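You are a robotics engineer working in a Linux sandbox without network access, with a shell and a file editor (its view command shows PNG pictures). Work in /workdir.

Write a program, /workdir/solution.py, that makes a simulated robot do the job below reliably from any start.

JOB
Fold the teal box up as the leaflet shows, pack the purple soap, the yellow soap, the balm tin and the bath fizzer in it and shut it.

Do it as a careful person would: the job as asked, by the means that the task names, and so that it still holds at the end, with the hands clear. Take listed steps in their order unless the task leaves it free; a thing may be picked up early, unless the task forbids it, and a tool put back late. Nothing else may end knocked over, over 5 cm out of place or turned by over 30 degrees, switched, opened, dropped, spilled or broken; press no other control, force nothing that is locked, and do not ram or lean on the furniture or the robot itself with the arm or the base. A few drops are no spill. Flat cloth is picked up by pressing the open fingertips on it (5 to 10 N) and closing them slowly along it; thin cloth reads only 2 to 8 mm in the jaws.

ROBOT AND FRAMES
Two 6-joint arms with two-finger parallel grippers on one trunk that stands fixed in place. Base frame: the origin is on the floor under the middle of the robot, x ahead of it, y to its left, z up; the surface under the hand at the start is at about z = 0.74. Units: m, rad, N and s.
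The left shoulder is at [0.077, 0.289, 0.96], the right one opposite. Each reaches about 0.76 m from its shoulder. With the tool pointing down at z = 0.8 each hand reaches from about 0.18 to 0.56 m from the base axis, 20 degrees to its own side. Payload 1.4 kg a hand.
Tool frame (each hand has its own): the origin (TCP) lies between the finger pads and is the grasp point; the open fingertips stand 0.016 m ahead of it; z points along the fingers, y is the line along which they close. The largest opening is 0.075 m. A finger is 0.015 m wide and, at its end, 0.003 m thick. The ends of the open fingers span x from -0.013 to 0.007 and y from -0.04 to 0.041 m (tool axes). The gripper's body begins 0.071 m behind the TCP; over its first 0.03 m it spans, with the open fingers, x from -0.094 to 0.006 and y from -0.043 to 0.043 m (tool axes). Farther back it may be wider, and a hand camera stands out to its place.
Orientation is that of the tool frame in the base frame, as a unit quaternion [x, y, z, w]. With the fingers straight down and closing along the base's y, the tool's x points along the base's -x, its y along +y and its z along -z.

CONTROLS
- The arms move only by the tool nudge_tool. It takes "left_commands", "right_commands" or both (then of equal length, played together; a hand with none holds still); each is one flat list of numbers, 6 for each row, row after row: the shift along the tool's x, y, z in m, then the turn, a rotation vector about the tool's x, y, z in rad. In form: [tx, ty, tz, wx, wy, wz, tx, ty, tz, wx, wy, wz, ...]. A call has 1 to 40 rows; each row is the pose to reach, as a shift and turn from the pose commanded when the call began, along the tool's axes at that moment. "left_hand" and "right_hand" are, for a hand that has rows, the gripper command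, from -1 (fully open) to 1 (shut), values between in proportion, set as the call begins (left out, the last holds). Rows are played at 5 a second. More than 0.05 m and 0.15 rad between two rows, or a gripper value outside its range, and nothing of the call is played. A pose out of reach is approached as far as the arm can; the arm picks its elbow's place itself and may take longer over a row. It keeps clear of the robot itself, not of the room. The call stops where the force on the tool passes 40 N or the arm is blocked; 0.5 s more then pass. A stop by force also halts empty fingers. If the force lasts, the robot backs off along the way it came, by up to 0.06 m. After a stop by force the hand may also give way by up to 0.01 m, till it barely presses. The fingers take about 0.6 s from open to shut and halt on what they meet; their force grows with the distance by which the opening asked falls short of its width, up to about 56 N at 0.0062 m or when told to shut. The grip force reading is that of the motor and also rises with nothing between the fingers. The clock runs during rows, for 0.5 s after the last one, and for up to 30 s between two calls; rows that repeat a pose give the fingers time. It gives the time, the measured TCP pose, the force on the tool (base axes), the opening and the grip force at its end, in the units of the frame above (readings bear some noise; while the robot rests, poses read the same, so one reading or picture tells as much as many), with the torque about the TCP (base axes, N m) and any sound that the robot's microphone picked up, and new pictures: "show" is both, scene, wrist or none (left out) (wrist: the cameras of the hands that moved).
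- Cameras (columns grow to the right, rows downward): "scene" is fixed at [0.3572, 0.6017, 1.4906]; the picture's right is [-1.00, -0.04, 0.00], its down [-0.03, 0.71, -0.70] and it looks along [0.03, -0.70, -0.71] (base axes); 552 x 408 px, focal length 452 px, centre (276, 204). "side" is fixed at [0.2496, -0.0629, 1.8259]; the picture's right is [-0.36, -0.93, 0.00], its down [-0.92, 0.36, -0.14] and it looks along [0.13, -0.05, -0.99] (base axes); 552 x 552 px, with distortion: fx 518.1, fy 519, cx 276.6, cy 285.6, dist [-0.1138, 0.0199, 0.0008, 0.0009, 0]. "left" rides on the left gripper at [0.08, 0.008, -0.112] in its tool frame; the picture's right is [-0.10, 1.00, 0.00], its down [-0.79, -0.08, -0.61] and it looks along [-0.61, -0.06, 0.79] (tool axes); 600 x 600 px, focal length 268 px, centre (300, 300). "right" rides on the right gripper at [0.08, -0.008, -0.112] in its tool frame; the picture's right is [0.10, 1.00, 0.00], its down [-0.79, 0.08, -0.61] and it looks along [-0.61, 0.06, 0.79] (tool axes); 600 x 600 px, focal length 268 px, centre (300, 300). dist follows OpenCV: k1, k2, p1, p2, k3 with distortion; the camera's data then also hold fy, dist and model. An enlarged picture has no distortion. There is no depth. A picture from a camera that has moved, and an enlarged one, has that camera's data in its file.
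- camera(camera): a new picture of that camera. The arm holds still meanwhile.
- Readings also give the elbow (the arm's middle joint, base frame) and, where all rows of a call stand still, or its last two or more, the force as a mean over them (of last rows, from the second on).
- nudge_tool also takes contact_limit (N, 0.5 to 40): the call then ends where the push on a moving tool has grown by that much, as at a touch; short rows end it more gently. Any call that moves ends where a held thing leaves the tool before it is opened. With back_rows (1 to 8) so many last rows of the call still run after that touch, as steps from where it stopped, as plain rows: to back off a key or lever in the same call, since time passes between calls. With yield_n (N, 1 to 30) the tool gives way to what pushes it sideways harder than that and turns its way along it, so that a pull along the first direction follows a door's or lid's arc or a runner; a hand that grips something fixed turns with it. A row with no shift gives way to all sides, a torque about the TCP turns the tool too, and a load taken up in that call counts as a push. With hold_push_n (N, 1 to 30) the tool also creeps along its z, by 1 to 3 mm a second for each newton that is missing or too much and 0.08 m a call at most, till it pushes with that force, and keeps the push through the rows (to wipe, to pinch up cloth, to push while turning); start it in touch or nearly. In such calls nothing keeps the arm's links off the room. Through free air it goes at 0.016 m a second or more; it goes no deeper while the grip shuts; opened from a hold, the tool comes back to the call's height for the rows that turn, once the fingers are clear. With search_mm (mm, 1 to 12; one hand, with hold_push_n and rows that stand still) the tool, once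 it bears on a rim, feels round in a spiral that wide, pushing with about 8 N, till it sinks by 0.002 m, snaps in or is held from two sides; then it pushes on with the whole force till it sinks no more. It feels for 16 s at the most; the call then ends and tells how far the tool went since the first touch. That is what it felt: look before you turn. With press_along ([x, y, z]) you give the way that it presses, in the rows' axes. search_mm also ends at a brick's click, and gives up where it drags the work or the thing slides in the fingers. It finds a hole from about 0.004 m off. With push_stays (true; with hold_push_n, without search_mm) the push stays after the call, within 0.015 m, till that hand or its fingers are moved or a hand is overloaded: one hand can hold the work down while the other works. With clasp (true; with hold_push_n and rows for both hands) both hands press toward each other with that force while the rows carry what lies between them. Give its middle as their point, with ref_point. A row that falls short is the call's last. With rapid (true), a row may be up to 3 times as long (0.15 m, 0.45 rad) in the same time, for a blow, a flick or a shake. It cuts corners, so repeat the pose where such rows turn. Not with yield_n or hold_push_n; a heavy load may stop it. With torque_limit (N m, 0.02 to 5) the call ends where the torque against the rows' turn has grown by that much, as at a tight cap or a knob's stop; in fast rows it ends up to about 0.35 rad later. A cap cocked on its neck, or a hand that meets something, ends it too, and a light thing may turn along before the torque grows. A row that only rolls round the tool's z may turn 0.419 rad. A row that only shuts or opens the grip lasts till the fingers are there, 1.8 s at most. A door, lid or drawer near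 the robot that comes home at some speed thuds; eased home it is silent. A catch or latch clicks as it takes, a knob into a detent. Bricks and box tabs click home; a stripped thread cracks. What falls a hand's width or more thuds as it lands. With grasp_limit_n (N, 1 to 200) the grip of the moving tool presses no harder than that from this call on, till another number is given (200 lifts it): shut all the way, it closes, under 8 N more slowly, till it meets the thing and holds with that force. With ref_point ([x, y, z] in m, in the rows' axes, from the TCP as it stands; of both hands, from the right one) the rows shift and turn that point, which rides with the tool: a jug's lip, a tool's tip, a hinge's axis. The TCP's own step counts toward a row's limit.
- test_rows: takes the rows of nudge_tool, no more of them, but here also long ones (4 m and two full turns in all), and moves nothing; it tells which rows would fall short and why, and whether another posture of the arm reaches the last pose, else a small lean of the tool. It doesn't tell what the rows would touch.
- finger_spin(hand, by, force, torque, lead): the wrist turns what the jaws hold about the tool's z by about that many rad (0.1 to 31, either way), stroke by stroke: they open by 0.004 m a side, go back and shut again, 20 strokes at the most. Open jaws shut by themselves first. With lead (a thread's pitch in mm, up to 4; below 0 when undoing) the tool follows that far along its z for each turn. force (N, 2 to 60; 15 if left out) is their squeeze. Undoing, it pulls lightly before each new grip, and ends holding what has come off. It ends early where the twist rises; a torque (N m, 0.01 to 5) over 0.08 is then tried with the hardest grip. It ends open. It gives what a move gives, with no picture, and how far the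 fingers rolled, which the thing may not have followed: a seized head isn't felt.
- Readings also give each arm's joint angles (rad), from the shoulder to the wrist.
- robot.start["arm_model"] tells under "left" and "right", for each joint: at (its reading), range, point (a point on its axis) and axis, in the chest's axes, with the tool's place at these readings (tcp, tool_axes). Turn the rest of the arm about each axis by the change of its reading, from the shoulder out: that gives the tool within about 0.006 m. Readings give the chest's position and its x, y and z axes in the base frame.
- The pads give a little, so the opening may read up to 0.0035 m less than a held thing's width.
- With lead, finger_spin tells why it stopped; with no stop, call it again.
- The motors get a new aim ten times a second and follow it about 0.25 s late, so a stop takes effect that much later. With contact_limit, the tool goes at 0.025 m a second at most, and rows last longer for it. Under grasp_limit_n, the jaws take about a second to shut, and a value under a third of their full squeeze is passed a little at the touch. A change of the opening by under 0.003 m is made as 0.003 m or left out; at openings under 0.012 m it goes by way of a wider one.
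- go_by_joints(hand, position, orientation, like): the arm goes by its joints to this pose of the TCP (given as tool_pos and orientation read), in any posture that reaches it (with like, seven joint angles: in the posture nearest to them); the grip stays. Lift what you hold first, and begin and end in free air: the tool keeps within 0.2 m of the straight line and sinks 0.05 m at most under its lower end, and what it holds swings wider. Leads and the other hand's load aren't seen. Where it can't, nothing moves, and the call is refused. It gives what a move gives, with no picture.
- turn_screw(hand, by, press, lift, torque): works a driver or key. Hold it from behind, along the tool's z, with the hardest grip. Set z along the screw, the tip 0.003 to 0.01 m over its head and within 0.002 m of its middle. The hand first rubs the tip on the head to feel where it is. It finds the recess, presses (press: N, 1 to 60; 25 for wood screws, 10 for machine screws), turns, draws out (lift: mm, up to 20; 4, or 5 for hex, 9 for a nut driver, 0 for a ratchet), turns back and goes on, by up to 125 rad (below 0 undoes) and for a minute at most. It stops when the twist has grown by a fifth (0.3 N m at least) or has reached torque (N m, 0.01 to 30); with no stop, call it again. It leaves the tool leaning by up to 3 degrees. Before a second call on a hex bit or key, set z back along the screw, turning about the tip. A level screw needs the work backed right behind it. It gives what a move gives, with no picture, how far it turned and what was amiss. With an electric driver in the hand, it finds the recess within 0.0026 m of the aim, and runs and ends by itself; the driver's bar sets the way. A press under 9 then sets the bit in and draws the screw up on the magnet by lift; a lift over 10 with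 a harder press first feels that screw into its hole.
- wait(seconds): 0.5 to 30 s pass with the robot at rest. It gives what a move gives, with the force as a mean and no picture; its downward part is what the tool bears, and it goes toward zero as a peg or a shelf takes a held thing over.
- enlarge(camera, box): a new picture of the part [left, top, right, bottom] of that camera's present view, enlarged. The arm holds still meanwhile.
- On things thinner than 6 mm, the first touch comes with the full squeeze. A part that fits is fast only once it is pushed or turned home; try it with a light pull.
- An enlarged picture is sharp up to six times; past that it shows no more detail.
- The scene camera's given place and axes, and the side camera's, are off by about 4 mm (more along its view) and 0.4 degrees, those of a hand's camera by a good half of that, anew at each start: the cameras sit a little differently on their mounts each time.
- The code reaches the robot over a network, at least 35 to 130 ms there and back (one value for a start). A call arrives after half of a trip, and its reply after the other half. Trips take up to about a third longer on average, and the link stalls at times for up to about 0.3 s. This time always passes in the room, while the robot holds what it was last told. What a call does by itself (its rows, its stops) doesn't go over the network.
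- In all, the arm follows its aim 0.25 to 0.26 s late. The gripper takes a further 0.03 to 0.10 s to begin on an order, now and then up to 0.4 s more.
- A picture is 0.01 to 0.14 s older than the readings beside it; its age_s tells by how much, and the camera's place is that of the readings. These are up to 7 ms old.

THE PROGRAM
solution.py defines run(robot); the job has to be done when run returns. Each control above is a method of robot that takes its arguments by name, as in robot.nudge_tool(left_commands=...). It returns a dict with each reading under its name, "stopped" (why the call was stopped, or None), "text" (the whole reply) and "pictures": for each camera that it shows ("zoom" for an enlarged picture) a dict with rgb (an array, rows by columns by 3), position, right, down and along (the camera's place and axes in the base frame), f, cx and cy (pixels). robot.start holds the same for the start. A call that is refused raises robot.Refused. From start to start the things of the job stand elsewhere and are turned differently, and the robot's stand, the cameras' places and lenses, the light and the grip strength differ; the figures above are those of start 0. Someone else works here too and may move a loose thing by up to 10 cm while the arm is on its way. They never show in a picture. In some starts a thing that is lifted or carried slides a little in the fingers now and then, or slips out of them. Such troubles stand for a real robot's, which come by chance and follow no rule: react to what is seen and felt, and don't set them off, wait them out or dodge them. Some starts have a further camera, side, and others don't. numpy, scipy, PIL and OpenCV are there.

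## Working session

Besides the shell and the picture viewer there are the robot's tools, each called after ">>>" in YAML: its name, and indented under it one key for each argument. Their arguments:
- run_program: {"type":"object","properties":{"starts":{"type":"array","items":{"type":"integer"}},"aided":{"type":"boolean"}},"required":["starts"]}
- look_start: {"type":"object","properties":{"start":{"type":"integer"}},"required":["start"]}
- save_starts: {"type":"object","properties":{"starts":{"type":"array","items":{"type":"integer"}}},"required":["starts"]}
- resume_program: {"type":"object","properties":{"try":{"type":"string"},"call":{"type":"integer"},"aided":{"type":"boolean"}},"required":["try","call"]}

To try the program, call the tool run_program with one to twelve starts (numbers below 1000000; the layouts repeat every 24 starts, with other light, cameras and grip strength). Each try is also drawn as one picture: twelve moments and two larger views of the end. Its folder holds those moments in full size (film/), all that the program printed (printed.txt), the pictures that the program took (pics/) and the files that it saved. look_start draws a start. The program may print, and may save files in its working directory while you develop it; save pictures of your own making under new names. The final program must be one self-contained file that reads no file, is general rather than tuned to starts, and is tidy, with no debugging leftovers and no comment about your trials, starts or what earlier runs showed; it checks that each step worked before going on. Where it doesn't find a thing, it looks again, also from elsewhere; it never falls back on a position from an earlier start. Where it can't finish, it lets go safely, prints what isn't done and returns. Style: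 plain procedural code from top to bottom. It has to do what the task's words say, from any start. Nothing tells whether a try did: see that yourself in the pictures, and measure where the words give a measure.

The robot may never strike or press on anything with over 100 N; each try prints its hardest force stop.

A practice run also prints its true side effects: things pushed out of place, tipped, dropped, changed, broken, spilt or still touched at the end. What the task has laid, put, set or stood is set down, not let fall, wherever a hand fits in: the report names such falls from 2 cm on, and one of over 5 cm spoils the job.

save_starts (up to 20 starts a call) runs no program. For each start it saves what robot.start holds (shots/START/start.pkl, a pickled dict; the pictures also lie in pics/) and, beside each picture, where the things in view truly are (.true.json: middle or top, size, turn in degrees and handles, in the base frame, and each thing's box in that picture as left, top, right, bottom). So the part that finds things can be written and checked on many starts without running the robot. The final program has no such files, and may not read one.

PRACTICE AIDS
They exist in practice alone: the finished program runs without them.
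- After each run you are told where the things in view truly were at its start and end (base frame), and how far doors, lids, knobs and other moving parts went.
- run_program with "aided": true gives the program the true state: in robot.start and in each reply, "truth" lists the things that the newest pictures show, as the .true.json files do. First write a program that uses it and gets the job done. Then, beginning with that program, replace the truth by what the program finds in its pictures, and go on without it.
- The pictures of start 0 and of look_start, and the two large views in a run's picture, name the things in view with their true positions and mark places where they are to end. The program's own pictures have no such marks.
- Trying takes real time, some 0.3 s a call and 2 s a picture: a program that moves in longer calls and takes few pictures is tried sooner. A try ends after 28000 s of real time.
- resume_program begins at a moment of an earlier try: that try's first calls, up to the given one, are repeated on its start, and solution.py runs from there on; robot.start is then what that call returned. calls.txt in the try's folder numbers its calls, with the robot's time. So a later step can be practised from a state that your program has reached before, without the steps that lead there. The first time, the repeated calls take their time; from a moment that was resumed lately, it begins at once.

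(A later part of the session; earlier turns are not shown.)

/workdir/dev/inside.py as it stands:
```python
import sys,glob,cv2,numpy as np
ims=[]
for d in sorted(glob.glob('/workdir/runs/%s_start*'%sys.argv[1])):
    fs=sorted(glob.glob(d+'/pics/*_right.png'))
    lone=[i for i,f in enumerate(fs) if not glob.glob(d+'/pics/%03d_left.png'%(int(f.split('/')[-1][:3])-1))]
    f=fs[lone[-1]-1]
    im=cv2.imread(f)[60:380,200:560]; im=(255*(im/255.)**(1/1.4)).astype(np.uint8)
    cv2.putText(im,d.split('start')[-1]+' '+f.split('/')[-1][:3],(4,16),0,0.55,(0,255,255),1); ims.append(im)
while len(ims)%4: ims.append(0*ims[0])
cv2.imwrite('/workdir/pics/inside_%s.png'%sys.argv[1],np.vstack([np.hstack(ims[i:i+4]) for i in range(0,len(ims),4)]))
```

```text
truly, parts that move: teal box right side turns from 90 (shut) to 0 (open) degrees: 0 at the start, 0 to 136 on the way, 89.1 at the end; teal box left front ear turns from 90 (shut) to 0 (open) degrees: -0 at the start, -4.3 to 147.5 on the way, 89.5 at the end; teal box left side turns from 90 (shut) to 0 (open) degrees: 0 at the start, 0 to 136.5 on the way, 89.1 at the end; teal box right front ear turns from 90 (shut) to 0 (open) degrees: -0 at the start, -3.4 to 148.3 on the way, 89.5 at the end; teal box right back ear turns from 90 (shut) to 0 (open) degrees: 0 at the start, -3.4 to 147.8 on the way, 89.4 at the end; teal box left back ear turns from 90 (shut) to 0 (open) degrees: 0 at the start, -4.3 to 147.4 on the way, 89.4 at the end; teal box front wall turns from 90 (shut) to 0 (open) degrees: -0 at the start, -0 to 90.6 on the way, 89.3 at the end; teal box wall top turns from 90 (shut) to 0 (open) degrees: -0 at the start, -0 to 97.6 on the way, 84.6 at the end
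The box is folded, packed and shut.

start 213: the program ran to its end; ended at 983 s after 645 calls; force stops 0; side effects: none; picture: runs/178_start213/film.png
truly, at the start (base frame, m): teal box middle [0.323, 0.097, 0.741], turned -52.0 degrees; purple soap middle [0.249, 0.316, 0.751], turned 91.0 degrees; teal box inside top [0.325, 0.098, 0.743], turned -52.0 degrees; yellow soap middle [0.478, -0.157, 0.751], turned -135.0 degrees; balm tin middle [0.454, 0.442, 0.75], turned -12.0 degrees; bath fizzer middle [0.372, -0.169, 0.752], turned -153.0 degrees; teal box wall top middle [0.226, 0.021, 0.741], turned to -0.0 degrees (shut 90.0, open 0.0); teal box front wall middle [0.246, 0.036, 0.741], turned to -0.0 degrees (shut 90.0, open 0.0); teal box inner wall middle [0.207, 0.006, 0.741], turned to 0.0 degrees (shut 90.0, open 0.0); teal box right front ear middle [0.314, -0.054, 0.741], turned to -0.0 degrees (shut 90.0, open 0.0); teal box right side middle [0.393, 0.008, 0.741], turned to 0.0 degrees (shut 90.0, open 0.0); teal box left front ear middle [0.175, 0.124, 0.741], turned to -0.0 degrees (shut 90.0, open 0.0); teal box left side middle [0.253, 0.186, 0.741], turned to 0.0 degrees (shut 90.0, open 0.0); teal box left back ear middle [0.33, 0.246, 0.741], turned to 0.0 degrees (shut 90.0, open 0.0); teal box back wall middle [0.4, 0.158, 0.741], turned to -0.0 degrees (shut 90.0, open 0.0); teal box right back ear middle [0.47, 0.068, 0.741], turned to 0.0 degrees (shut 90.0, open 0.0)
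truly, at the end (base frame, m): teal box middle [0.365, -0.073, 0.741], turned 0.0 degrees; purple soap middle [0.324, -0.036, 0.754], turned 179.0 degrees; teal box inside top [0.365, -0.072, 0.743], turned 0.0 degrees; yellow soap middle [0.324, -0.091, 0.754], turned 180.0 degrees; balm tin middle [0.407, -0.034, 0.753], turned -13.0 degrees; bath fizzer middle [0.401, -0.091, 0.755], turned -171.0 degrees; teal box wall top middle [0.365, -0.147, 0.785], turned to 84.5 degrees (shut 90.0, open 0.0); teal box left front ear middle [0.3, -0.146, 0.763], turned to 89.5 degrees (shut 90.0, open 0.0); teal box lid middle [0.365, -0.066, 0.784], turned to 93.4 degrees (shut 90.0, open 0.0); teal box lid flap middle [0.365, -0.139, 0.766], turned to 86.1 degrees (shut 90.0, open 0.0); teal box left lid wing middle [0.279, -0.068, 0.768], turned to 91.6 degrees (shut 90.0, open 0.0); teal box inner wall middle [0.365, -0.143, 0.764], turned to 94.5 degrees (shut 90.0, open 0.0); teal box front wall middle [0.365, -0.15, 0.763], turned to 89.3 degrees (shut 90.0, open 0.0); teal box left side middle [0.273, -0.073, 0.763], turned to 89.2 degrees (shut 90.0, open 0.0); teal box right front ear middle [0.429, -0.147, 0.763], turned to 89.5 degrees (shut 90.0, open 0.0); teal box left back ear middle [0.298, 0.001, 0.763], turned to 89.3 degrees (shut 90.0, open 0.0)
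truly, parts that move: teal box wall top turns from 90 (shut) to 0 (open) degrees: -0 at the start, -0 to 99.6 on the way, 84.5 at the end; teal box front wall turns from 90 (shut) to 0 (open) degrees: -0 at the start, -0 to 90.6 on the way, 89.3 at the end; teal box inner wall turns from 90 (shut) to 0 (open) degrees: 0 at the start, 0 to 109.3 on the way, 94.5 at the end; teal box right front ear turns from 90 (shut) to 0 (open) degrees: -0 at the start, -2.7 to 149.6 on the way, 89.5 at the end; teal box right side turns from 90 (shut) to 0 (open) degrees: 0 at the start, 0 to 135.7 on the way, 89.2 at the end; teal box left front ear turns from 90 (shut) to 0 (open) degrees: -0 at the start, -4.8 to 146.1 on the way, 89.5 at the end; teal box left side turns from 90 (shut) to 0 (open) degrees: 0 at the start, 0 to 136.7 on the way, 89.2 at the end; teal box left back ear turns from 90 (shut) to 0 (open) degrees: 0 at the start, -4.8 to 146.7 on the way, 89.3 at the end
The box is folded, packed and shut.

start 214: the program ran to its end; ended at 1112 s after 693 calls; force stops 0; side effects: none; picture: runs/178_start214/film.png
truly, at the start (base frame, m): teal box middle [0.493, -0.039, 0.741], turned 95.0 degrees; purple soap middle [0.308, 0.168, 0.751], turned -86.0 degrees; teal box inside top [0.491, -0.04, 0.743], turned 95.0 degrees; yellow soap middle [0.3, -0.373, 0.751], turned 18.0 degrees; balm tin middle [0.232, 0.152, 0.75], turned -123.0 degrees; bath fizzer middle [0.563, -0.273, 0.752], turned 70.0 degrees; teal box left lid wing middle [0.309, -0.159, 0.741], turned to 0.0 degrees (shut 90.0, open 0.0); teal box right lid wing middle [0.291, 0.047, 0.741], turned to 0.0 degrees (shut 90.0, open 0.0); teal box lid middle [0.303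, -0.056, 0.741], turned to 0.0 degrees (shut 90.0, open 0.0); teal box left back ear middle [0.406, -0.16, 0.741], turned to 0.0 degrees (shut 90.0, open 0.0); teal box lid flap middle [0.214, -0.064, 0.741], turned to 0.0 degrees (shut 90.0, open 0.0); teal box back wall middle [0.395, -0.048, 0.741], turned to -0.0 degrees (shut 90.0, open 0.0); teal box right back ear middle [0.386, 0.065, 0.741], turned to 0.0 degrees (shut 90.0, open 0.0); teal box left side middle [0.503, -0.152, 0.741], turned to 0.0 degrees (shut 90.0, open 0.0); teal box right side middle [0.483, 0.073, 0.741], turned to 0.0 degrees (shut 90.0, open 0.0); teal box left front ear middle [0.603, -0.143, 0.741], turned to -0.0 degrees (shut 90.0, open 0.0)
truly, at the end (base frame, m): teal box middle [0.365, -0.075, 0.741], turned 0.0 degrees; purple soap middle [0.327, -0.039, 0.754], turned -3.0 degrees; teal box inside top [0.365, -0.073, 0.743], turned 0.0 degrees; yellow soap middle [0.321, -0.092, 0.754], turned -1.0 degrees; balm tin middle [0.403, -0.035, 0.753], turned -128.0 degrees; teal box wall top middle [0.365, -0.148, 0.785], turned to 84.3 degrees (shut 90.0, open 0.0); teal box left front ear middle [0.3, -0.148, 0.763], turned to 89.5 degrees (shut 90.0, open 0.0); teal box lid middle [0.365, -0.067, 0.783], turned to 93.7 degrees (shut 90.0, open 0.0); teal box lid flap middle [0.365, -0.14, 0.765], turned to 85.8 degrees (shut 90.0, open 0.0); teal box inner wall middle [0.365, -0.144, 0.764], turned to 94.7 degrees (shut 90.0, open 0.0); teal box left lid wing middle [0.279, -0.069, 0.767], turned to 91.7 degrees (shut 90.0, open 0.0); teal box front wall middle [0.365, -0.151, 0.763], turned to 89.3 degrees (shut 90.0, open 0.0); teal box left side middle [0.273, -0.074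, 0.763], turned to 89.2 degrees (shut 90.0, open 0.0); teal box right front ear middle [0.429, -0.148, 0.763], turned to 89.5 degrees (shut 90.0, open 0.0); teal box left back ear middle [0.298, -0.001, 0.763], turned to 89.3 degrees (shut 90.0, open 0.0); teal box back wall middle [0.366, 0.003, 0.763], turned to 87.1 degrees (shut 90.0, open 0.0)
truly, parts that move: teal box left lid wing turns from 90 (shut) to 0 (open) degrees: 0 at the start, -0.1 to 154.4 on the way, 91.7 at the end; teal box right lid wing turns from 90 (shut) to 0 (open) degrees: 0 at the start, 0 to 153.8 on the way, 91.7 at the end; teal box lid turns from 90 (shut) to 0 (open) degrees: 0 at the start, -0.6 to 93.7 on the way, 93.7 at the end; teal box left back ear turns from 90 (shut) to 0 (open) degrees: 0 at the start, -3.7 to 146.6 on the way, 89.3 at the end; teal box lid flap turns from 90 (shut) to 0 (open) degrees: 0 at the start, -19.6 to 103.6 on the way, 85.8 at the end; teal box back wall turns from 90 (shut) to 0 (open) degrees: -0 at the start, -1.1 to 90.7 on the way, 87.1 at the end; teal box right back ear turns from 90 (shut) to 0 (open) degrees: 0 at the start, -1.8 to 146.8 on the way, 89.3 at the end; teal box left side turns from 90 (shut) to 0 (open) degrees: 0 at the start, 0 to 136.2 on the way, 89.2 at the end
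The box is folded, packed and shut.

start 215: the program ran to its end; ended at 964 s after 592 calls; force stops 0; side effects: none; picture: runs/178_start215/film.png
truly, at the start (base frame, m): teal box middle [0.401, 0.146, 0.741], turned -91.0 degrees; purple soap middle [0.282, 0.376, 0.751], turned 52.0 degrees; teal box inside top [0.402, 0.146, 0.743], turned -91.0 degrees; yellow soap middle [0.435, -0.123, 0.751], turned 0.0 degrees; balm tin middle [0.382, 0.371, 0.75], turned -11.0 degrees; bath fizzer middle [0.299, -0.161, 0.752], turned -36.0 degrees; teal box left front ear middle [0.302, 0.261, 0.741], turned to -0.0 degrees (shut 90.0, open 0.0); teal box left side middle [0.402, 0.26, 0.741], turned to 0.0 degrees (shut 90.0, open 0.0); teal box right front ear middle [0.299, 0.035, 0.741], turned to -0.0 degrees (shut 90.0, open 0.0); teal box front wall middle [0.302, 0.148, 0.741], turned to -0.0 degrees (shut 90.0, open 0.0); teal box right side middle [0.399, 0.033, 0.741], turned to 0.0 degrees (shut 90.0, open 0.0); teal box wall top middle [0.278, 0.148, 0.741], turned to -0.0 degrees (shut 90.0, open 0.0); teal box left back ear middle [0.5, 0.258, 0.741], turned to 0.0 degrees (shut 90.0, open 0.0); teal box inner wall middle [0.253, 0.148, 0.741], turned to 0.0 degrees (shut 90.0, open 0.0); teal box back wall middle [0.499, 0.145, 0.741], turned to -0.0 degrees (shut 90.0, open 0.0); teal box right back ear middle [0.497, 0.032, 0.741], turned to 0.0 degrees (shut 90.0, open 0.0)
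truly, at the end (base frame, m): teal box middle [0.365, -0.076, 0.741], turned -1.0 degrees; purple soap middle [0.328, -0.036, 0.754], turned -4.0 degrees; teal box inside top [0.365, -0.074, 0.743], turned -1.0 degrees; yellow soap middle [0.32, -0.089, 0.754], turned -1.0 degrees; balm tin middle [0.404, -0.034, 0.753], turned -8.0 degrees; teal box wall top middle [0.363, -0.149, 0.785], turned to 83.5 degrees (shut 90.0, open 0.0); teal box left front ear middle [0.299, -0.148, 0.763], turned to 89.5 degrees (shut 90.0, open 0.0); teal box lid middle [0.365, -0.071, 0.781], turned to 92.3 degrees (shut 90.0, open 0.0); teal box inner wall middle [0.364, -0.145, 0.764], turned to 95.4 degrees (shut 90.0, open 0.0); teal box left lid wing middle [0.278, -0.071, 0.765], turned to 91.4 degrees (shut 90.0, open 0.0); teal box front wall middle [0.363, -0.152, 0.763], turned to 89.3 degrees (shut 90.0, open 0.0); teal box left side middle [0.273, -0.074, 0.763], turned to 89.4 degrees (shut 90.0, open 0.0); teal box lid flap middle [0.364, -0.142, 0.761], turned to 88.0 degrees (shut 90.0, open 0.0); teal box right front ear middle [0.428, -0.15, 0.763], turned to 89.5 degrees (shut 90.0, open 0.0); teal box left back ear middle [0.299, -0.001, 0.763], turned to 89.8 degrees (shut 90.0, open 0.0); teal box back wall middle [0.367, 0.001, 0.763], turned to 90.3 degrees (shut 90.0, open 0.0)
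truly, parts that move: teal box left front ear turns from 90 (shut) to 0 (open) degrees: -0 at the start, -3.5 to 142.9 on the way, 89.5 at the end; teal box left side turns from 90 (shut) to 0 (open) degrees: 0 at the start, 0 to 136 on the way, 89.4 at the end; teal box right front ear turns from 90 (shut) to 0 (open) degrees: -0 at the start, -1.9 to 147.1 on the way, 89.5 at the end; teal box front wall turns from 90 (shut) to 0 (open) degrees: -0 at the start, -0 to 92.1 on the way, 89.3 at the end; teal box right side turns from 90 (shut) to 0 (open) degrees: 0 at the start, 0 to 135.3 on the way, 89 at the end; teal box wall top turns from 90 (shut) to 0 (open) degrees: -0 at the start, -0 to 98.2 on the way, 83.5 at the end; teal box left back ear turns from 90 (shut) to 0 (open) degrees: 0 at the start, -3.4 to 146.6 on the way, 89.8 at the end; teal box inner wall turns from 90 (shut) to 0 (open) degrees: 0 at the start, 0 to 108.9 on the way, 95.4 at the end
The box is folded, packed and shut.

start 216: the program ran to its end; ended at 991 s after 621 calls; force stops 0; side effects: none; picture: runs/178_start216/film.png
truly, at the start (base frame, m): teal box middle [0.394, 0.01, 0.741], turned -111.0 degrees; purple soap middle [0.426, 0.179, 0.751], turned 137.0 degrees; teal box inside top [0.396, 0.009, 0.743], turned -111.0 degrees; yellow soap middle [0.253, -0.265, 0.751], turned -175.0 degrees; balm tin middle [0.245, 0.231, 0.75], turned 130.0 degrees; bath fizzer middle [0.486, -0.266, 0.752], turned 159.0 degrees; teal box right side middle [0.354, -0.096, 0.741], turned to 0.0 degrees (shut 90.0, open 0.0); teal box left front ear middle [0.34, 0.151, 0.741], turned to -0.0 degrees (shut 90.0, open 0.0); teal box right back ear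 middle [0.445, -0.13, 0.741], turned to 0.0 degrees (shut 90.0, open 0.0); teal box inner wall middle [0.256, 0.062, 0.741], turned to 0.0 degrees (shut 90.0, open 0.0); teal box wall top middle [0.279, 0.054, 0.741], turned to -0.0 degrees (shut 90.0, open 0.0); teal box front wall middle [0.302, 0.045, 0.741], turned to -0.0 degrees (shut 90.0, open 0.0); teal box right front ear middle [0.26, -0.06, 0.741], turned to -0.0 degrees (shut 90.0, open 0.0); teal box left side middle [0.434, 0.116, 0.741], turned to 0.0 degrees (shut 90.0, open 0.0); teal box right lid wing middle [0.538, -0.156, 0.741], turned to 0.0 degrees (shut 90.0, open 0.0); teal box back wall middle [0.486, -0.025, 0.741], turned to -0.0 degrees (shut 90.0, open 0.0)
truly, at the end (base frame, m): teal box middle [0.364, -0.069, 0.741], turned 1.0 degrees; purple soap middle [0.322, -0.035, 0.754], turned 180.0 degrees; teal box inside top [0.364, -0.067, 0.743], turned 1.0 degrees; yellow soap middle [0.325, -0.09, 0.754], turned -180.0 degrees; balm tin middle [0.399, -0.032, 0.753], turned -159.0 degrees; bath fizzer middle [0.399, -0.088, 0.755], turned 76.0 degrees; teal box wall top middle [0.365, -0.143, 0.785], turned to 85.1 degrees (shut 90.0, open 0.0); teal box left front ear middle [0.3, -0.144, 0.763], turned to 89.5 degrees (shut 90.0, open 0.0); teal box lid middle [0.364, -0.062, 0.784], turned to 93.6 degrees (shut 90.0, open 0.0); teal box lid flap middle [0.365, -0.134, 0.765], turned to 85.9 degrees (shut 90.0, open 0.0); teal box inner wall middle [0.365, -0.139, 0.764], turned to 93.9 degrees (shut 90.0, open 0.0); teal box left lid wing middle [0.276, -0.066, 0.767], turned to 88.6 degrees (shut 90.0, open 0.0); teal box front wall middle [0.365, -0.146, 0.763], turned to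 89.3 degrees (shut 90.0, open 0.0); teal box left side middle [0.272, -0.071, 0.763], turned to 89.2 degrees (shut 90.0, open 0.0); teal box right front ear middle [0.43, -0.142, 0.763], turned to 89.5 degrees (shut 90.0, open 0.0); teal box left back ear middle [0.295, 0.003, 0.763], turned to 89.3 degrees (shut 90.0, open 0.0)
truly, parts that move: teal box right side turns from 90 (shut) to 0 (open) degrees: 0 at the start, 0 to 135.4 on the way, 89.2 at the end; teal box left front ear turns from 90 (shut) to 0 (open) degrees: -0 at the start, -3.3 to 147.5 on the way, 89.5 at the end; teal box right back ear turns from 90 (shut) to 0 (open) degrees: 0 at the start, -2.1 to 149 on the way, 89.3 at the end; teal box inner wall turns from 90 (shut) to 0 (open) degrees: 0 at the start, 0 to 109.4 on the way, 93.9 at the end; teal box wall top turns from 90 (shut) to 0 (open) degrees: -0 at the start, -0 to 98.2 on the way, 85.1 at the end; teal box front wall turns from 90 (shut) to 0 (open) degrees: -0 at the start, -0 to 91.4 on the way, 89.3 at the end; teal box right front ear turns from 90 (shut) to 0 (open) degrees: -0 at the start, -2.1 to 150.2 on the way, 89.5 at the end; teal box left side turns from 90 (shut) to 0 (open) degrees: 0 at the start, 0 to 136 on the way, 89.2 at the end
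The box is folded, packed and shut.

start 217: the program ran to its end; ended at 949 s after 607 calls; force stops 0; side effects: none; picture: runs/178_start217/film.png
truly, at the start (base frame, m): teal box middle [0.417, 0.082, 0.741], turned -86.0 degrees; purple soap middle [0.517, 0.274, 0.751], turned 9.0 degrees; teal box inside top [0.418, 0.082, 0.743], turned -86.0 degrees; yellow soap middle [0.409, -0.383, 0.751], turned 153.0 degrees; balm tin middle [0.338, 0.294, 0.75], turned -80.0 degrees; bath fizzer middle [0.62, -0.145, 0.752], turned -24.0 degrees; teal box left front ear middle [0.309, 0.188, 0.741], turned to -0.0 degrees (shut 90.0, open 0.0); teal box left side middle [0.409, 0.194, 0.741], turned to 0.0 degrees (shut 90.0, open 0.0); teal box front wall middle [0.319, 0.075, 0.741], turned to -0.0 degrees (shut 90.0, open 0.0); teal box wall top middle [0.294, 0.074, 0.741], turned to -0.0 degrees (shut 90.0, open 0.0); teal box right front ear middle [0.324, -0.038, 0.741], turned to -0.0 degrees (shut 90.0, open 0.0); teal box inner wall middle [0.269, 0.072, 0.741], turned to 0.0 degrees (shut 90.0, open 0.0); teal box left back ear middle [0.507, 0.2, 0.741], turned to 0.0 degrees (shut 90.0, open 0.0); teal box right side middle [0.424, -0.031, 0.741], turned to 0.0 degrees (shut 90.0, open 0.0); teal box back wall middle [0.515, 0.088, 0.741], turned to -0.0 degrees (shut 90.0, open 0.0); teal box right back ear middle [0.521, -0.025, 0.741], turned to 0.0 degrees (shut 90.0, open 0.0)
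truly, at the end (base frame, m): teal box middle [0.366, -0.071, 0.741], turned 0.0 degrees; purple soap middle [0.324, -0.035, 0.754], turned -2.0 degrees; teal box inside top [0.366, -0.07, 0.743], turned 0.0 degrees; yellow soap middle [0.325, -0.093, 0.754], turned -180.0 degrees; balm tin middle [0.407, -0.034, 0.753], turned -78.0 degrees; bath fizzer middle [0.402, -0.092, 0.755], turned -67.0 degrees; teal box wall top middle [0.365, -0.145, 0.785], turned to 86.4 degrees (shut 90.0, open 0.0); teal box left front ear middle [0.301, -0.145, 0.763], turned to 89.5 degrees (shut 90.0, open 0.0); teal box lid middle [0.366, -0.064, 0.784], turned to 93.3 degrees (shut 90.0, open 0.0); teal box lid flap middle [0.365, -0.137, 0.766], turned to 86.1 degrees (shut 90.0, open 0.0); teal box left lid wing middle [0.279, -0.067, 0.768], turned to 91.6 degrees (shut 90.0, open 0.0); teal box inner wall middle [0.365, -0.141, 0.764], turned to 92.7 degrees (shut 90.0, open 0.0); teal box front wall middle [0.365, -0.148, 0.763], turned to 89.3 degrees (shut 90.0, open 0.0); teal box left side middle [0.274, -0.071, 0.763], turned to 89.2 degrees (shut 90.0, open 0.0); teal box right front ear middle [0.43, -0.145, 0.763], turned to 89.5 degrees (shut 90.0, open 0.0); teal box left back ear middle [0.299, 0.002, 0.763], turned to 89.3 degrees (shut 90.0, open 0.0)
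truly, parts that move: teal box left front ear turns from 90 (shut) to 0 (open) degrees: -0 at the start, -5.4 to 145.8 on the way, 89.5 at the end; teal box left side turns from 90 (shut) to 0 (open) degrees: 0 at the start, 0 to 137 on the way, 89.2 at the end; teal box front wall turns from 90 (shut) to 0 (open) degrees: -0 at the start, -0 to 90.6 on the way, 89.3 at the end; teal box wall top turns from 90 (shut) to 0 (open) degrees: -0 at the start, -0 to 99.3 on the way, 86.4 at the end; teal box right front ear turns from 90 (shut) to 0 (open) degrees: -0 at the start, -2.9 to 149.6 on the way, 89.5 at the end; teal box inner wall turns from 90 (shut) to 0 (open) degrees: 0 at the start, 0 to 108 on the way, 92.7 at the end; teal box left back ear turns from 90 (shut) to 0 (open) degrees: 0 at the start, -5.4 to 147.7 on the way, 89.3 at the end; teal box right side turns from 90 (shut) to 0 (open) degrees: 0 at the start, 0 to 135.7 on the way, 89.2 at the end
The box is folded, packed and shut.

start 218: the program ran to its end; ended at 927 s after 612 calls; force stops 1, the hardest at 40 N; side effects: none; picture: runs/178_start218/film.png
truly, at the start (base frame, m): teal box middle [0.337, 0.037, 0.741], turned -92.0 degrees; purple soap middle [0.291, 0.367, 0.751], turned -171.0 degrees; teal box inside top [0.339, 0.037, 0.743], turned -92.0 degrees; yellow soap middle [0.244, -0.247, 0.751], turned -47.0 degrees; balm tin middle [0.493, 0.247, 0.75], turned -131.0 degrees; bath fizzer middle [0.365, -0.213, 0.752], turned -140.0 degrees; teal box right side middle [0.334, -0.076, 0.741], turned to 0.0 degrees (shut 90.0, open 0.0); teal box right front ear middle [0.234, -0.073, 0.741], turned to -0.0 degrees (shut 90.0, open 0.0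); teal box right back ear middle [0.431, -0.078, 0.741], turned to 0.0 degrees (shut 90.0, open 0.0); teal box left front ear middle [0.24, 0.153, 0.741], turned to -0.0 degrees (shut 90.0, open 0.0); teal box left side middle [0.34, 0.15, 0.741], turned to 0.0 degrees (shut 90.0, open 0.0); teal box front wall middle [0.239, 0.04, 0.741], turned to -0.0 degrees (shut 90.0, open 0.0); teal box wall top middle [0.214, 0.041, 0.741], turned to -0.0 degrees (shut 90.0, open 0.0); teal box back wall middle [0.435, 0.034, 0.741], turned to -0.0 degrees (shut 90.0, open 0.0); teal box inner wall middle [0.19, 0.041, 0.741], turned to 0.0 degrees (shut 90.0, open 0.0); teal box right lid wing middle [0.528, -0.072, 0.741], turned to 0.0 degrees (shut 90.0, open 0.0)
truly, at the end (base frame, m): teal box middle [0.366, -0.07, 0.741], turned -1.0 degrees; purple soap middle [0.327, -0.032, 0.754], turned 178.0 degrees; teal box inside top [0.366, -0.069, 0.743], turned -1.0 degrees; yellow soap middle [0.325, -0.085, 0.754], turned -1.0 degrees; balm tin middle [0.407, -0.03, 0.753], turned -133.0 degrees; bath fizzer middle [0.4, -0.089, 0.755], turned -148.0 degrees; teal box wall top middle [0.365, -0.144, 0.785], turned to 84.3 degrees (shut 90.0, open 0.0); teal box left front ear middle [0.3, -0.143, 0.763], turned to 89.5 degrees (shut 90.0, open 0.0); teal box lid middle [0.366, -0.063, 0.784], turned to 93.3 degrees (shut 90.0, open 0.0); teal box lid flap middle [0.365, -0.135, 0.766], turned to 86.2 degrees (shut 90.0, open 0.0); teal box inner wall middle [0.365, -0.14, 0.764], turned to 94.7 degrees (shut 90.0, open 0.0); teal box left lid wing middle [0.28, -0.064, 0.768], turned to 91.5 degrees (shut 90.0, open 0.0); teal box front wall middle [0.365, -0.147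, 0.763], turned to 89.3 degrees (shut 90.0, open 0.0); teal box left side middle [0.274, -0.069, 0.763], turned to 89.2 degrees (shut 90.0, open 0.0); teal box left back ear middle [0.3, 0.004, 0.763], turned to 89.3 degrees (shut 90.0, open 0.0); teal box right front ear middle [0.43, -0.145, 0.763], turned to 89.5 degrees (shut 90.0, open 0.0)
truly, parts that move: teal box right side turns from 90 (shut) to 0 (open) degrees: 0 at the start, 0 to 135.6 on the way, 89.1 at the end; teal box right front ear turns from 90 (shut) to 0 (open) degrees: -0 at the start, -2.5 to 147.6 on the way, 89.5 at the end; teal box right back ear turns from 90 (shut) to 0 (open) degrees: 0 at the start, -2.5 to 148.5 on the way, 89.3 at the end; teal box left front ear turns from 90 (shut) to 0 (open) degrees: -0 at the start, -4 to 145.6 on the way, 89.5 at the end; teal box left side turns from 90 (shut) to 0 (open) degrees: 0 at the start, 0 to 136.3 on the way, 89.2 at the end; teal box front wall turns from 90 (shut) to 0 (open) degrees: -0 at the start, -0 to 90.8 on the way, 89.3 at the end; teal box wall top turns from 90 (shut) to 0 (open) degrees: -0 at the start, -0 to 99.3 on the way, 84.3 at the end; teal box back wall turns from 90 (shut) to 0 (open) degrees: -0 at the start, -1.1 to 90.7 on the way, 87.1 at the end
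The box is folded, packed and shut.

start 219: the program ran to its end; ended at 978 s after 594 calls; force stops 0; side effects: none; picture: runs/178_start219/film.png
truly, at the start (base frame, m): teal box middle [0.385, 0.051, 0.741], turned -48.0 degrees; purple soap middle [0.44, 0.322, 0.751], turned -97.0 degrees; teal box inside top [0.386, 0.052, 0.743], turned -48.0 degrees; yellow soap middle [0.382, -0.248, 0.751], turned 100.0 degrees; balm tin middle [0.271, 0.351, 0.75], turned -93.0 degrees; bath fizzer middle [0.502, -0.255, 0.752], turned -157.0 degrees; teal box left back ear middle [0.381, 0.2, 0.741], turned to 0.0 degrees (shut 90.0, open 0.0); teal box left side middle [0.309, 0.135, 0.741], turned to 0.0 degrees (shut 90.0, open 0.0); teal box inner wall middle [0.275, -0.048, 0.741], turned to 0.0 degrees (shut 90.0, open 0.0); teal box wall top middle [0.293, -0.032, 0.741], turned to -0.0 degrees (shut 90.0, open 0.0); teal box front wall middle [0.312, -0.015, 0.741], turned to -0.0 degrees (shut 90.0, open 0.0); teal box left lid wing middle [0.459, 0.258, 0.741], turned to 0.0 degrees (shut 90.0, open 0.0); teal box back wall middle [0.458, 0.117, 0.741], turned to -0.0 degrees (shut 90.0, open 0.0); teal box right front ear middle [0.386, -0.1, 0.741], turned to -0.0 degrees (shut 90.0, open 0.0); teal box left front ear middle [0.234, 0.067, 0.741], turned to -0.0 degrees (shut 90.0, open 0.0); teal box lid middle [0.527, 0.179, 0.741], turned to 0.0 degrees (shut 90.0, open 0.0)
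truly, at the end (base frame, m): teal box middle [0.366, -0.073, 0.741], turned -1.0 degrees; purple soap middle [0.327, -0.036, 0.754], turned 178.0 degrees; teal box inside top [0.366, -0.071, 0.743], turned -1.0 degrees; yellow soap middle [0.325, -0.088, 0.754], turned 178.0 degrees; balm tin middle [0.405, -0.036, 0.753], turned -120.0 degrees; bath fizzer middle [0.4, -0.093, 0.755], turned -61.0 degrees; teal box wall top middle [0.365, -0.146, 0.785], turned to 84.0 degrees (shut 90.0, open 0.0); teal box left front ear middle [0.3, -0.145, 0.763], turned to 89.5 degrees (shut 90.0, open 0.0); teal box lid middle [0.367, -0.066, 0.783], turned to 93.8 degrees (shut 90.0, open 0.0); teal box lid flap middle [0.365, -0.138, 0.765], turned to 85.8 degrees (shut 90.0, open 0.0); teal box inner wall middle [0.365, -0.142, 0.764], turned to 95.0 degrees (shut 90.0, open 0.0); teal box left lid wing middle [0.28, -0.067, 0.767], turned to 91.5 degrees (shut 90.0, open 0.0); teal box front wall middle [0.365, -0.15, 0.763], turned to 89.3 degrees (shut 90.0, open 0.0); teal box left side middle [0.275, -0.071, 0.763], turned to 89.3 degrees (shut 90.0, open 0.0); teal box right front ear middle [0.43, -0.147, 0.763], turned to 89.5 degrees (shut 90.0, open 0.0); teal box left back ear middle [0.3, 0.002, 0.763], turned to 89.3 degrees (shut 90.0, open 0.0)
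truly, parts that move: teal box left back ear turns from 90 (shut) to 0 (open) degrees: 0 at the start, -4.4 to 147.9 on the way, 89.3 at the end; teal box left side turns from 90 (shut) to 0 (open) degrees: 0 at the start, 0 to 136.5 on the way, 89.3 at the end; teal box inner wall turns from 90 (shut) to 0 (open) degrees: 0 at the start, 0 to 109 on the way, 95 at the end; teal box wall top turns from 90 (shut) to 0 (open) degrees: -0 at the start, -0 to 99 on the way, 84 at the end; teal box front wall turns from 90 (shut) to 0 (open) degrees: -0 at the start, -0 to 90.6 on the way, 89.3 at the end; teal box left lid wing turns from 90 (shut) to 0 (open) degrees: 0 at the start, 0 to 155.1 on the way, 91.5 at the end; teal box back wall turns from 90 (shut) to 0 (open) degrees: -0 at the start, -1.1 to 90.7 on the way, 87.1 at the end; teal box right front ear turns from 90 (shut) to 0 (open) degrees: -0 at the start, -1.9 to 148.1 on the way, 89.5 at the end
The box is folded, packed and shut.

start 220: the program ran to its end; ended at 977 s after 604 calls; force stops 0; side effects: none; picture: runs/178_start220/film.png
truly, at the start (base frame, m): teal box middle [0.456, -0.064, 0.741], turned -102.0 degrees; purple soap middle [0.367, 0.288, 0.751], turned 32.0 degrees; teal box inside top [0.458, -0.064, 0.743], turned -102.0 degrees; yellow soap middle [0.516, -0.263, 0.751], turned -139.0 degrees; balm tin middle [0.615, 0.089, 0.75], turned 100.0 degrees; bath fizzer middle [0.488, -0.423, 0.752], turned 87.0 degrees; teal box right front ear middle [0.334, -0.152, 0.741], turned to -0.0 degrees (shut 90.0, open 0.0); teal box left front ear middle [0.383, 0.068, 0.741], turned to -0.0 degrees (shut 90.0, open 0.0); teal box right side middle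 [0.432, -0.174, 0.741], turned to 0.0 degrees (shut 90.0, open 0.0); teal box inner wall middle [0.312, -0.032, 0.741], turned to 0.0 degrees (shut 90.0, open 0.0); teal box wall top middle [0.336, -0.037, 0.741], turned to -0.0 degrees (shut 90.0, open 0.0); teal box front wall middle [0.36, -0.042, 0.741], turned to -0.0 degrees (shut 90.0, open 0.0); teal box left side middle [0.481, 0.047, 0.741], turned to 0.0 degrees (shut 90.0, open 0.0); teal box right back ear middle [0.527, -0.195, 0.741], turned to 0.0 degrees (shut 90.0, open 0.0); teal box back wall middle [0.552, -0.085, 0.741], turned to -0.0 degrees (shut 90.0, open 0.0); teal box left back ear middle [0.576, 0.026, 0.741], turned to 0.0 degrees (shut 90.0, open 0.0)
truly, at the end (base frame, m): teal box middle [0.366, -0.07, 0.741], turned 0.0 degrees; purple soap middle [0.327, -0.034, 0.754], turned -2.0 degrees; teal box inside top [0.366, -0.068, 0.743], turned 0.0 degrees; yellow soap middle [0.325, -0.087, 0.754], turned 179.0 degrees; balm tin middle [0.404, -0.033, 0.753], turned 123.0 degrees; bath fizzer middle [0.404, -0.091, 0.755], turned -174.0 degrees; teal box wall top middle [0.366, -0.144, 0.785], turned to 85.3 degrees (shut 90.0, open 0.0); teal box left front ear middle [0.301, -0.143, 0.763], turned to 89.5 degrees (shut 90.0, open 0.0); teal box lid middle [0.366, -0.064, 0.783], turned to 93.0 degrees (shut 90.0, open 0.0); teal box left lid wing middle [0.28, -0.066, 0.767], turned to 91.2 degrees (shut 90.0, open 0.0); teal box lid flap middle [0.366, -0.136, 0.764], turned to 86.8 degrees (shut 90.0, open 0.0); teal box inner wall middle [0.366, -0.14, 0.764], turned to 93.7 degrees (shut 90.0, open 0.0); teal box front wall middle [0.366, -0.147, 0.763], turned to 89.3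 degrees (shut 90.0, open 0.0); teal box left side middle [0.274, -0.069, 0.763], turned to 89.2 degrees (shut 90.0, open 0.0); teal box right front ear middle [0.43, -0.144, 0.763], turned to 89.5 degrees (shut 90.0, open 0.0); teal box left back ear middle [0.299, 0.004, 0.763], turned to 89.4 degrees (shut 90.0, open 0.0)
truly, parts that move: teal box right front ear turns from 90 (shut) to 0 (open) degrees: -0 at the start, -3.1 to 150.1 on the way, 89.5 at the end; teal box left front ear turns from 90 (shut) to 0 (open) degrees: -0 at the start, -5.4 to 143.9 on the way, 89.5 at the end; teal box right side turns from 90 (shut) to 0 (open) degrees: 0 at the start, 0 to 135.9 on the way, 89.2 at the end; teal box inner wall turns from 90 (shut) to 0 (open) degrees: 0 at the start, 0 to 109.1 on the way, 93.7 at the end; teal box wall top turns from 90 (shut) to 0 (open) degrees: -0 at the start, -0 to 99.3 on the way, 85.3 at the end; teal box front wall turns from 90 (shut) to 0 (open) degrees: -0 at the start, -0 to 90.6 on the way, 89.3 at the end; teal box left side turns from 90 (shut) to 0 (open) degrees: 0 at the start, 0 to 137 on the way, 89.2 at the end; teal box right back ear turns from 90 (shut) to 0 (open) degrees: 0 at the start, -3.1 to 148.6 on the way, 89.4 at the end
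The box is folded, packed and shut.

start 221: the program ran to its end; ended at 949 s after 604 calls; force stops 0; side effects: none; picture: runs/178_start221/film.png
truly, at the start (base frame, m): teal box middle [0.311, 0.036, 0.741], turned -113.0 degrees; purple soap middle [0.261, 0.307, 0.751], turned -16.0 degrees; teal box inside top [0.313, 0.036, 0.743], turned -113.0 degrees; yellow soap middle [0.245, -0.38, 0.751], turned 60.0 degrees; balm tin middle [0.509, 0.145, 0.75], turned 39.0 degrees; bath fizzer middle [0.232, -0.254, 0.752], turned 128.0 degrees; teal box left side middle [0.356, 0.14, 0.741], turned to 0.0 degrees (shut 90.0, open 0.0); teal box right back ear middle [0.357, -0.106, 0.741], turned to 0.0 degrees (shut 90.0, open 0.0); teal box left front ear middle [0.264, 0.18, 0.741], turned to -0.0 degrees (shut 90.0, open 0.0); teal box right lid wing middle [0.449, -0.135, 0.741], turned to 0.0 degrees (shut 90.0, open 0.0); teal box left back ear middle [0.446, 0.102, 0.741], turned to 0.0 degrees (shut 90.0, open 0.0); teal box right side middle [0.267, -0.068, 0.741], turned to 0.0 degrees (shut 90.0, open 0.0); teal box front wall middle [0.221, 0.075, 0.741], turned to -0.0 degrees (shut 90.0, open 0.0); teal box back wall middle [0.402, -0.002, 0.741], turned to -0.0 degrees (shut 90.0, open 0.0); teal box wall top middle [0.198, 0.085, 0.741], turned to -0.0 degrees (shut 90.0, open 0.0); teal box lid middle [0.487, -0.039, 0.741], turned to 0.0 degrees (shut 90.0, open 0.0)
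truly, at the end (base frame, m): teal box middle [0.365, -0.073, 0.741], turned 0.0 degrees; teal box inside top [0.365, -0.071, 0.743], turned 0.0 degrees; yellow soap middle [0.324, -0.09, 0.754], turned 0.0 degrees; balm tin middle [0.406, -0.037, 0.753], turned 29.0 degrees; bath fizzer middle [0.399, -0.094, 0.755], turned -161.0 degrees; teal box wall top middle [0.365, -0.147, 0.785], turned to 85.3 degrees (shut 90.0, open 0.0); teal box left front ear middle [0.301, -0.147, 0.763], turned to 89.5 degrees (shut 90.0, open 0.0); teal box lid middle [0.365, -0.066, 0.783], turned to 93.8 degrees (shut 90.0, open 0.0); teal box lid flap middle [0.365, -0.138, 0.765], turned to 85.7 degrees (shut 90.0, open 0.0); teal box left lid wing middle [0.278, -0.069, 0.767], turned to 91.6 degrees (shut 90.0, open 0.0); teal box inner wall middle [0.365, -0.143, 0.764], turned to 93.7 degrees (shut 90.0, open 0.0); teal box front wall middle [0.365, -0.15, 0.763], turned to 89.3 degrees (shut 90.0, open 0.0); teal box left side middle [0.273, -0.074, 0.763], turned to 89.3 degrees (shut 90.0, open 0.0); teal box left back ear middle [0.297, 0.0, 0.763], turned to 89.3 degrees (shut 90.0, open 0.0); teal box back wall middle [0.364, 0.005, 0.763], turned to 87.1 degrees (shut 90.0, open 0.0); teal box right lid wing middle [0.451, -0.068, 0.767], turned to 91.1 degrees (shut 90.0, open 0.0)
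truly, parts that move: teal box left side turns from 90 (shut) to 0 (open) degrees: 0 at the start, 0 to 136.9 on the way, 89.3 at the end; teal box right back ear turns from 90 (shut) to 0 (open) degrees: 0 at the start, -3.1 to 147.6 on the way, 89.3 at the end; teal box left front ear turns from 90 (shut) to 0 (open) degrees: -0 at the start, -5.2 to 145.6 on the way, 89.5 at the end; teal box right lid wing turns from 90 (shut) to 0 (open) degrees: 0 at the start, 0 to 152.7 on the way, 91.1 at the end; teal box left back ear turns from 90 (shut) to 0 (open) degrees: 0 at the start, -5.2 to 145.7 on the way, 89.3 at the end; teal box right side turns from 90 (shut) to 0 (open) degrees: 0 at the start, 0 to 135.9 on the way, 89.3 at the end; teal box front wall turns from 90 (shut) to 0 (open) degrees: -0 at the start, -0 to 92.1 on the way, 89.3 at the end; teal box back wall turns from 90 (shut) to 0 (open) degrees: -0 at the start, -1 to 90.7 on the way, 87.1 at the end
The box is folded, packed and shut.
```

```bash
cd /workdir && python3 dev/inside.py 178; for d in runs/177_* runs/178_*; do echo -n "${d##*start}:$(( $(grep -c go_by $d/calls.txt)/2 )) "; done; echo; python3 - <<'EOF'
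import glob,cv2,numpy as np
ims=[]
for d in sorted(glob.glob('runs/17[78]_start*')):
    f=sorted(glob.glob(d+'/pics/*_right.png'))[-1]
    im=cv2.imread(f)[120:340,260:500].copy(); im=(255*(im/255.)**(1/1.4)).astype(np.uint8)
    cv2.putText(im,d.split('start')[-1],(4,16),0,0.55,(0,255,255),1); ims.append(im)
cv2.imwrite('pics/ends.png',np.vstack([np.hstack(ims[i:i+6]) for i in range(0,24,6)]))
EOF
cmp solution.py dev/final_v8.py && echo same; grep -n "#" solution.py | grep -v "\-\-\-\-" | cut -c1-200
```

```text
198:3 199:0 200:0 201:1 202:0 203:1 204:2 205:5 206:0 207:0 208:0 209:1 210:1 211:1 212:0 213:3 214:0 215:0 216:1 217:1 218:2 219:0 220:0 221:0 
same
9:S = SimpleNamespace()  # what is known of the robot, the box and the things to pack
70:TIP = np.array([0.0, 0.0, 0.016])  # between the fingertips, in the tool frame
79:STIFFNESS = np.array([75.0, 75.0, 75.0, 11.0, 11.0, 10.0])  # N m / rad
80:DRAG = np.radians([0.33, 0.70, 0.62, 0.45, 0.38, 0.52])  # how far friction leaves a joint behind its aim
81:PLAY = np.radians([0.18, 0.05, 0.0, 0.08, 0.08, 0.09])  # how far a link stays behind its motor
127:# The joints' errors turn the hand, but hardly move the TCP while the arm stands straight ahead.
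226:            for h in HANDS if S.reply['stopped'] else rows:  # a stop resets the resting hand's command too
293:# Box frame: origin in the middle of the base, on the card's middle plane; x toward the lid, y to the left.
295:HALF = 0.00135  # half the card's thickness
360:GRIPPER = np.s_[380:, 105:525]  # the part of a hand camera's picture that shows the gripper's body
867:FLAT_PLACE = np.array([0.38, 0.078, 0.0])  # the front toward the robot
868:TURNED_PLACE = np.array([0.367, -0.055, np.pi / 2])  # the front to the right, the lid to the left
869:PIVOT = np.array([0.38, 0.11])  # where there is room to turn the blank round
870:TURNED = Rz(-90)  # from the base's axes to those of the turned box
871:CAMERA, BODY = np.array([0.1, 0.0, -0.112]), np.array([-0.094, 0.0, -0.09])  # the hand's outermost points
1023:    for force in np.arange(5 if start < 50 else 2, 10.5):  # in small steps, lest the soft arm leap over the flap
1075:    tilt = np.interp(angle, [0, 90], [16, 0]) if end > 0 else np.interp(angle, [40, 110], [-12, 0])  # off the leaflet and the trunk
1098:    if not locate(views_from(Ry(-10) @ DOWN, (0.44, 0.15, 0.945), 0.06), [h + ' side', *ears.values()]):  # no ear is hidden from here
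1106:BEHIND_FRONT = spot(0.0315, 0.012, TURNED @ Rx(-28) @ DOWN)  # where the left hand holds the base of the turned box
1265:PAD = np.array([-0.003, 0.0, 0.009])  # the middle of a grip on a thing, in the tool frame
1380:    last += 360 * round((first - last + SIGN[h] * np.degrees(change[5] - change[0])) / 360)  # the way that the wrist can turn
1387:    if gate and apply(where(h), PAD)[2] > TABLE + 0.027:  # something is in the way, so set it down outside
1541:# For each wing: where the box has to lie and how far up the lid has to be for the left wrist to roll all the way.
1576:    if start < 40:  # the wing lies on the lower of the open fingers
1617:TUCK_GAP = 0.034  # the right hand's opening while it works on the lid
grep: warning: stray \ before -
grep: warning: stray \ before -
grep: warning: stray \ before -
```

View /workdir/pics/inside_178.png

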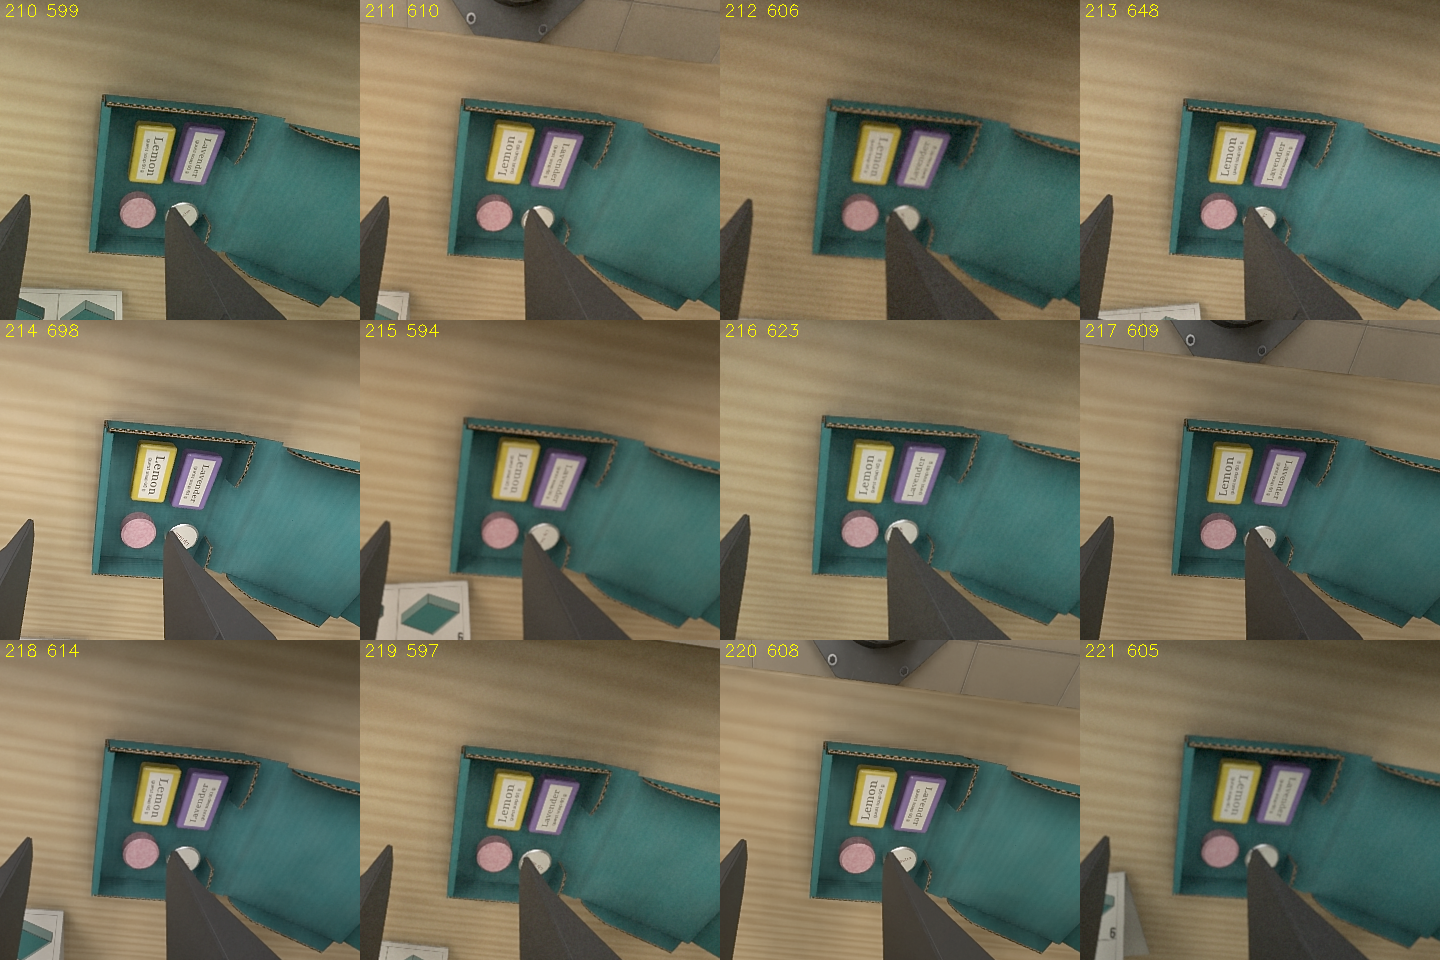

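View /workdir/pics/ends.png

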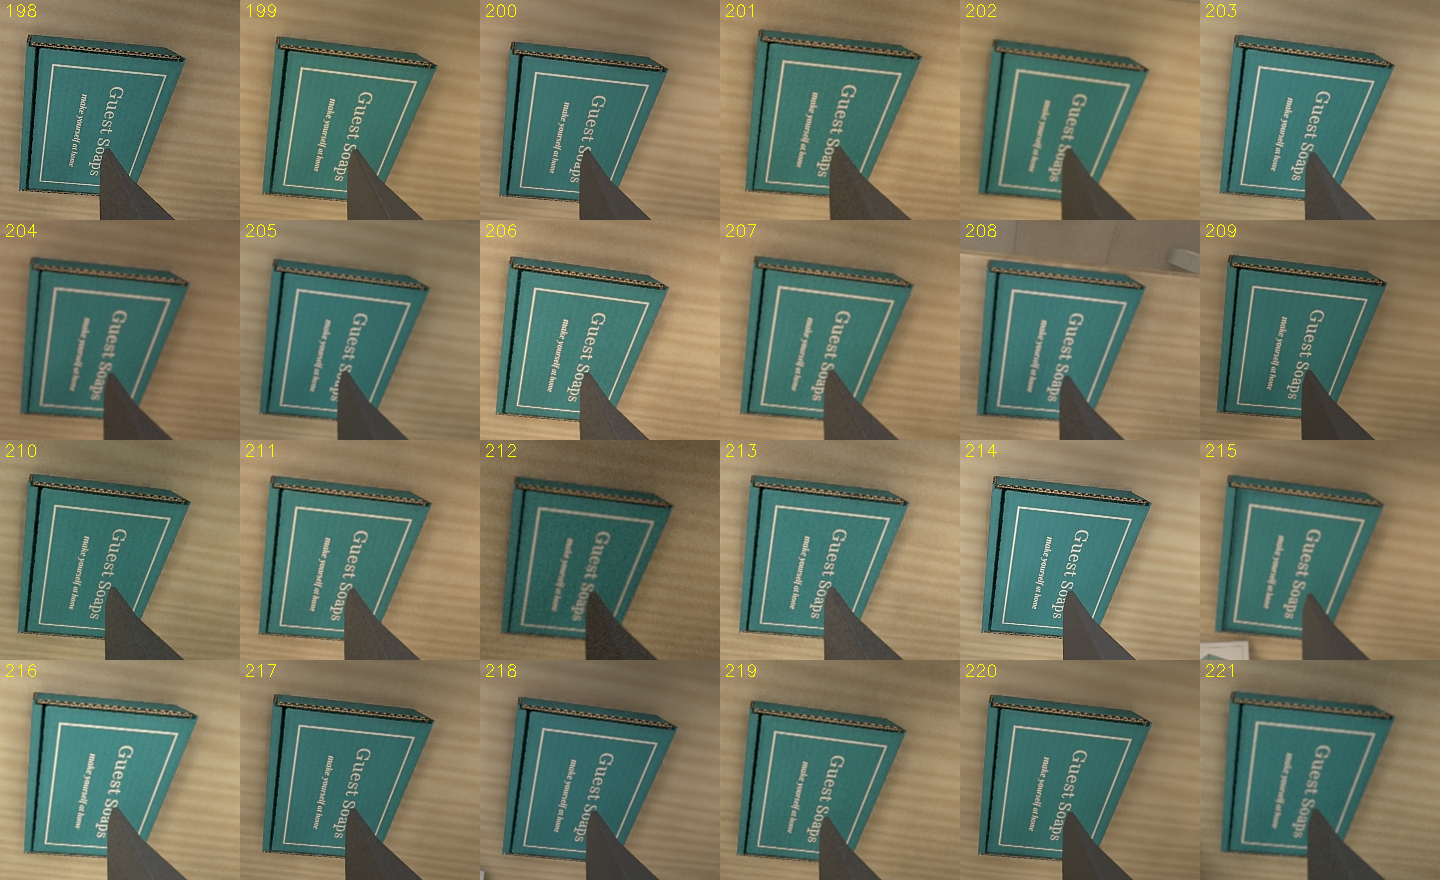

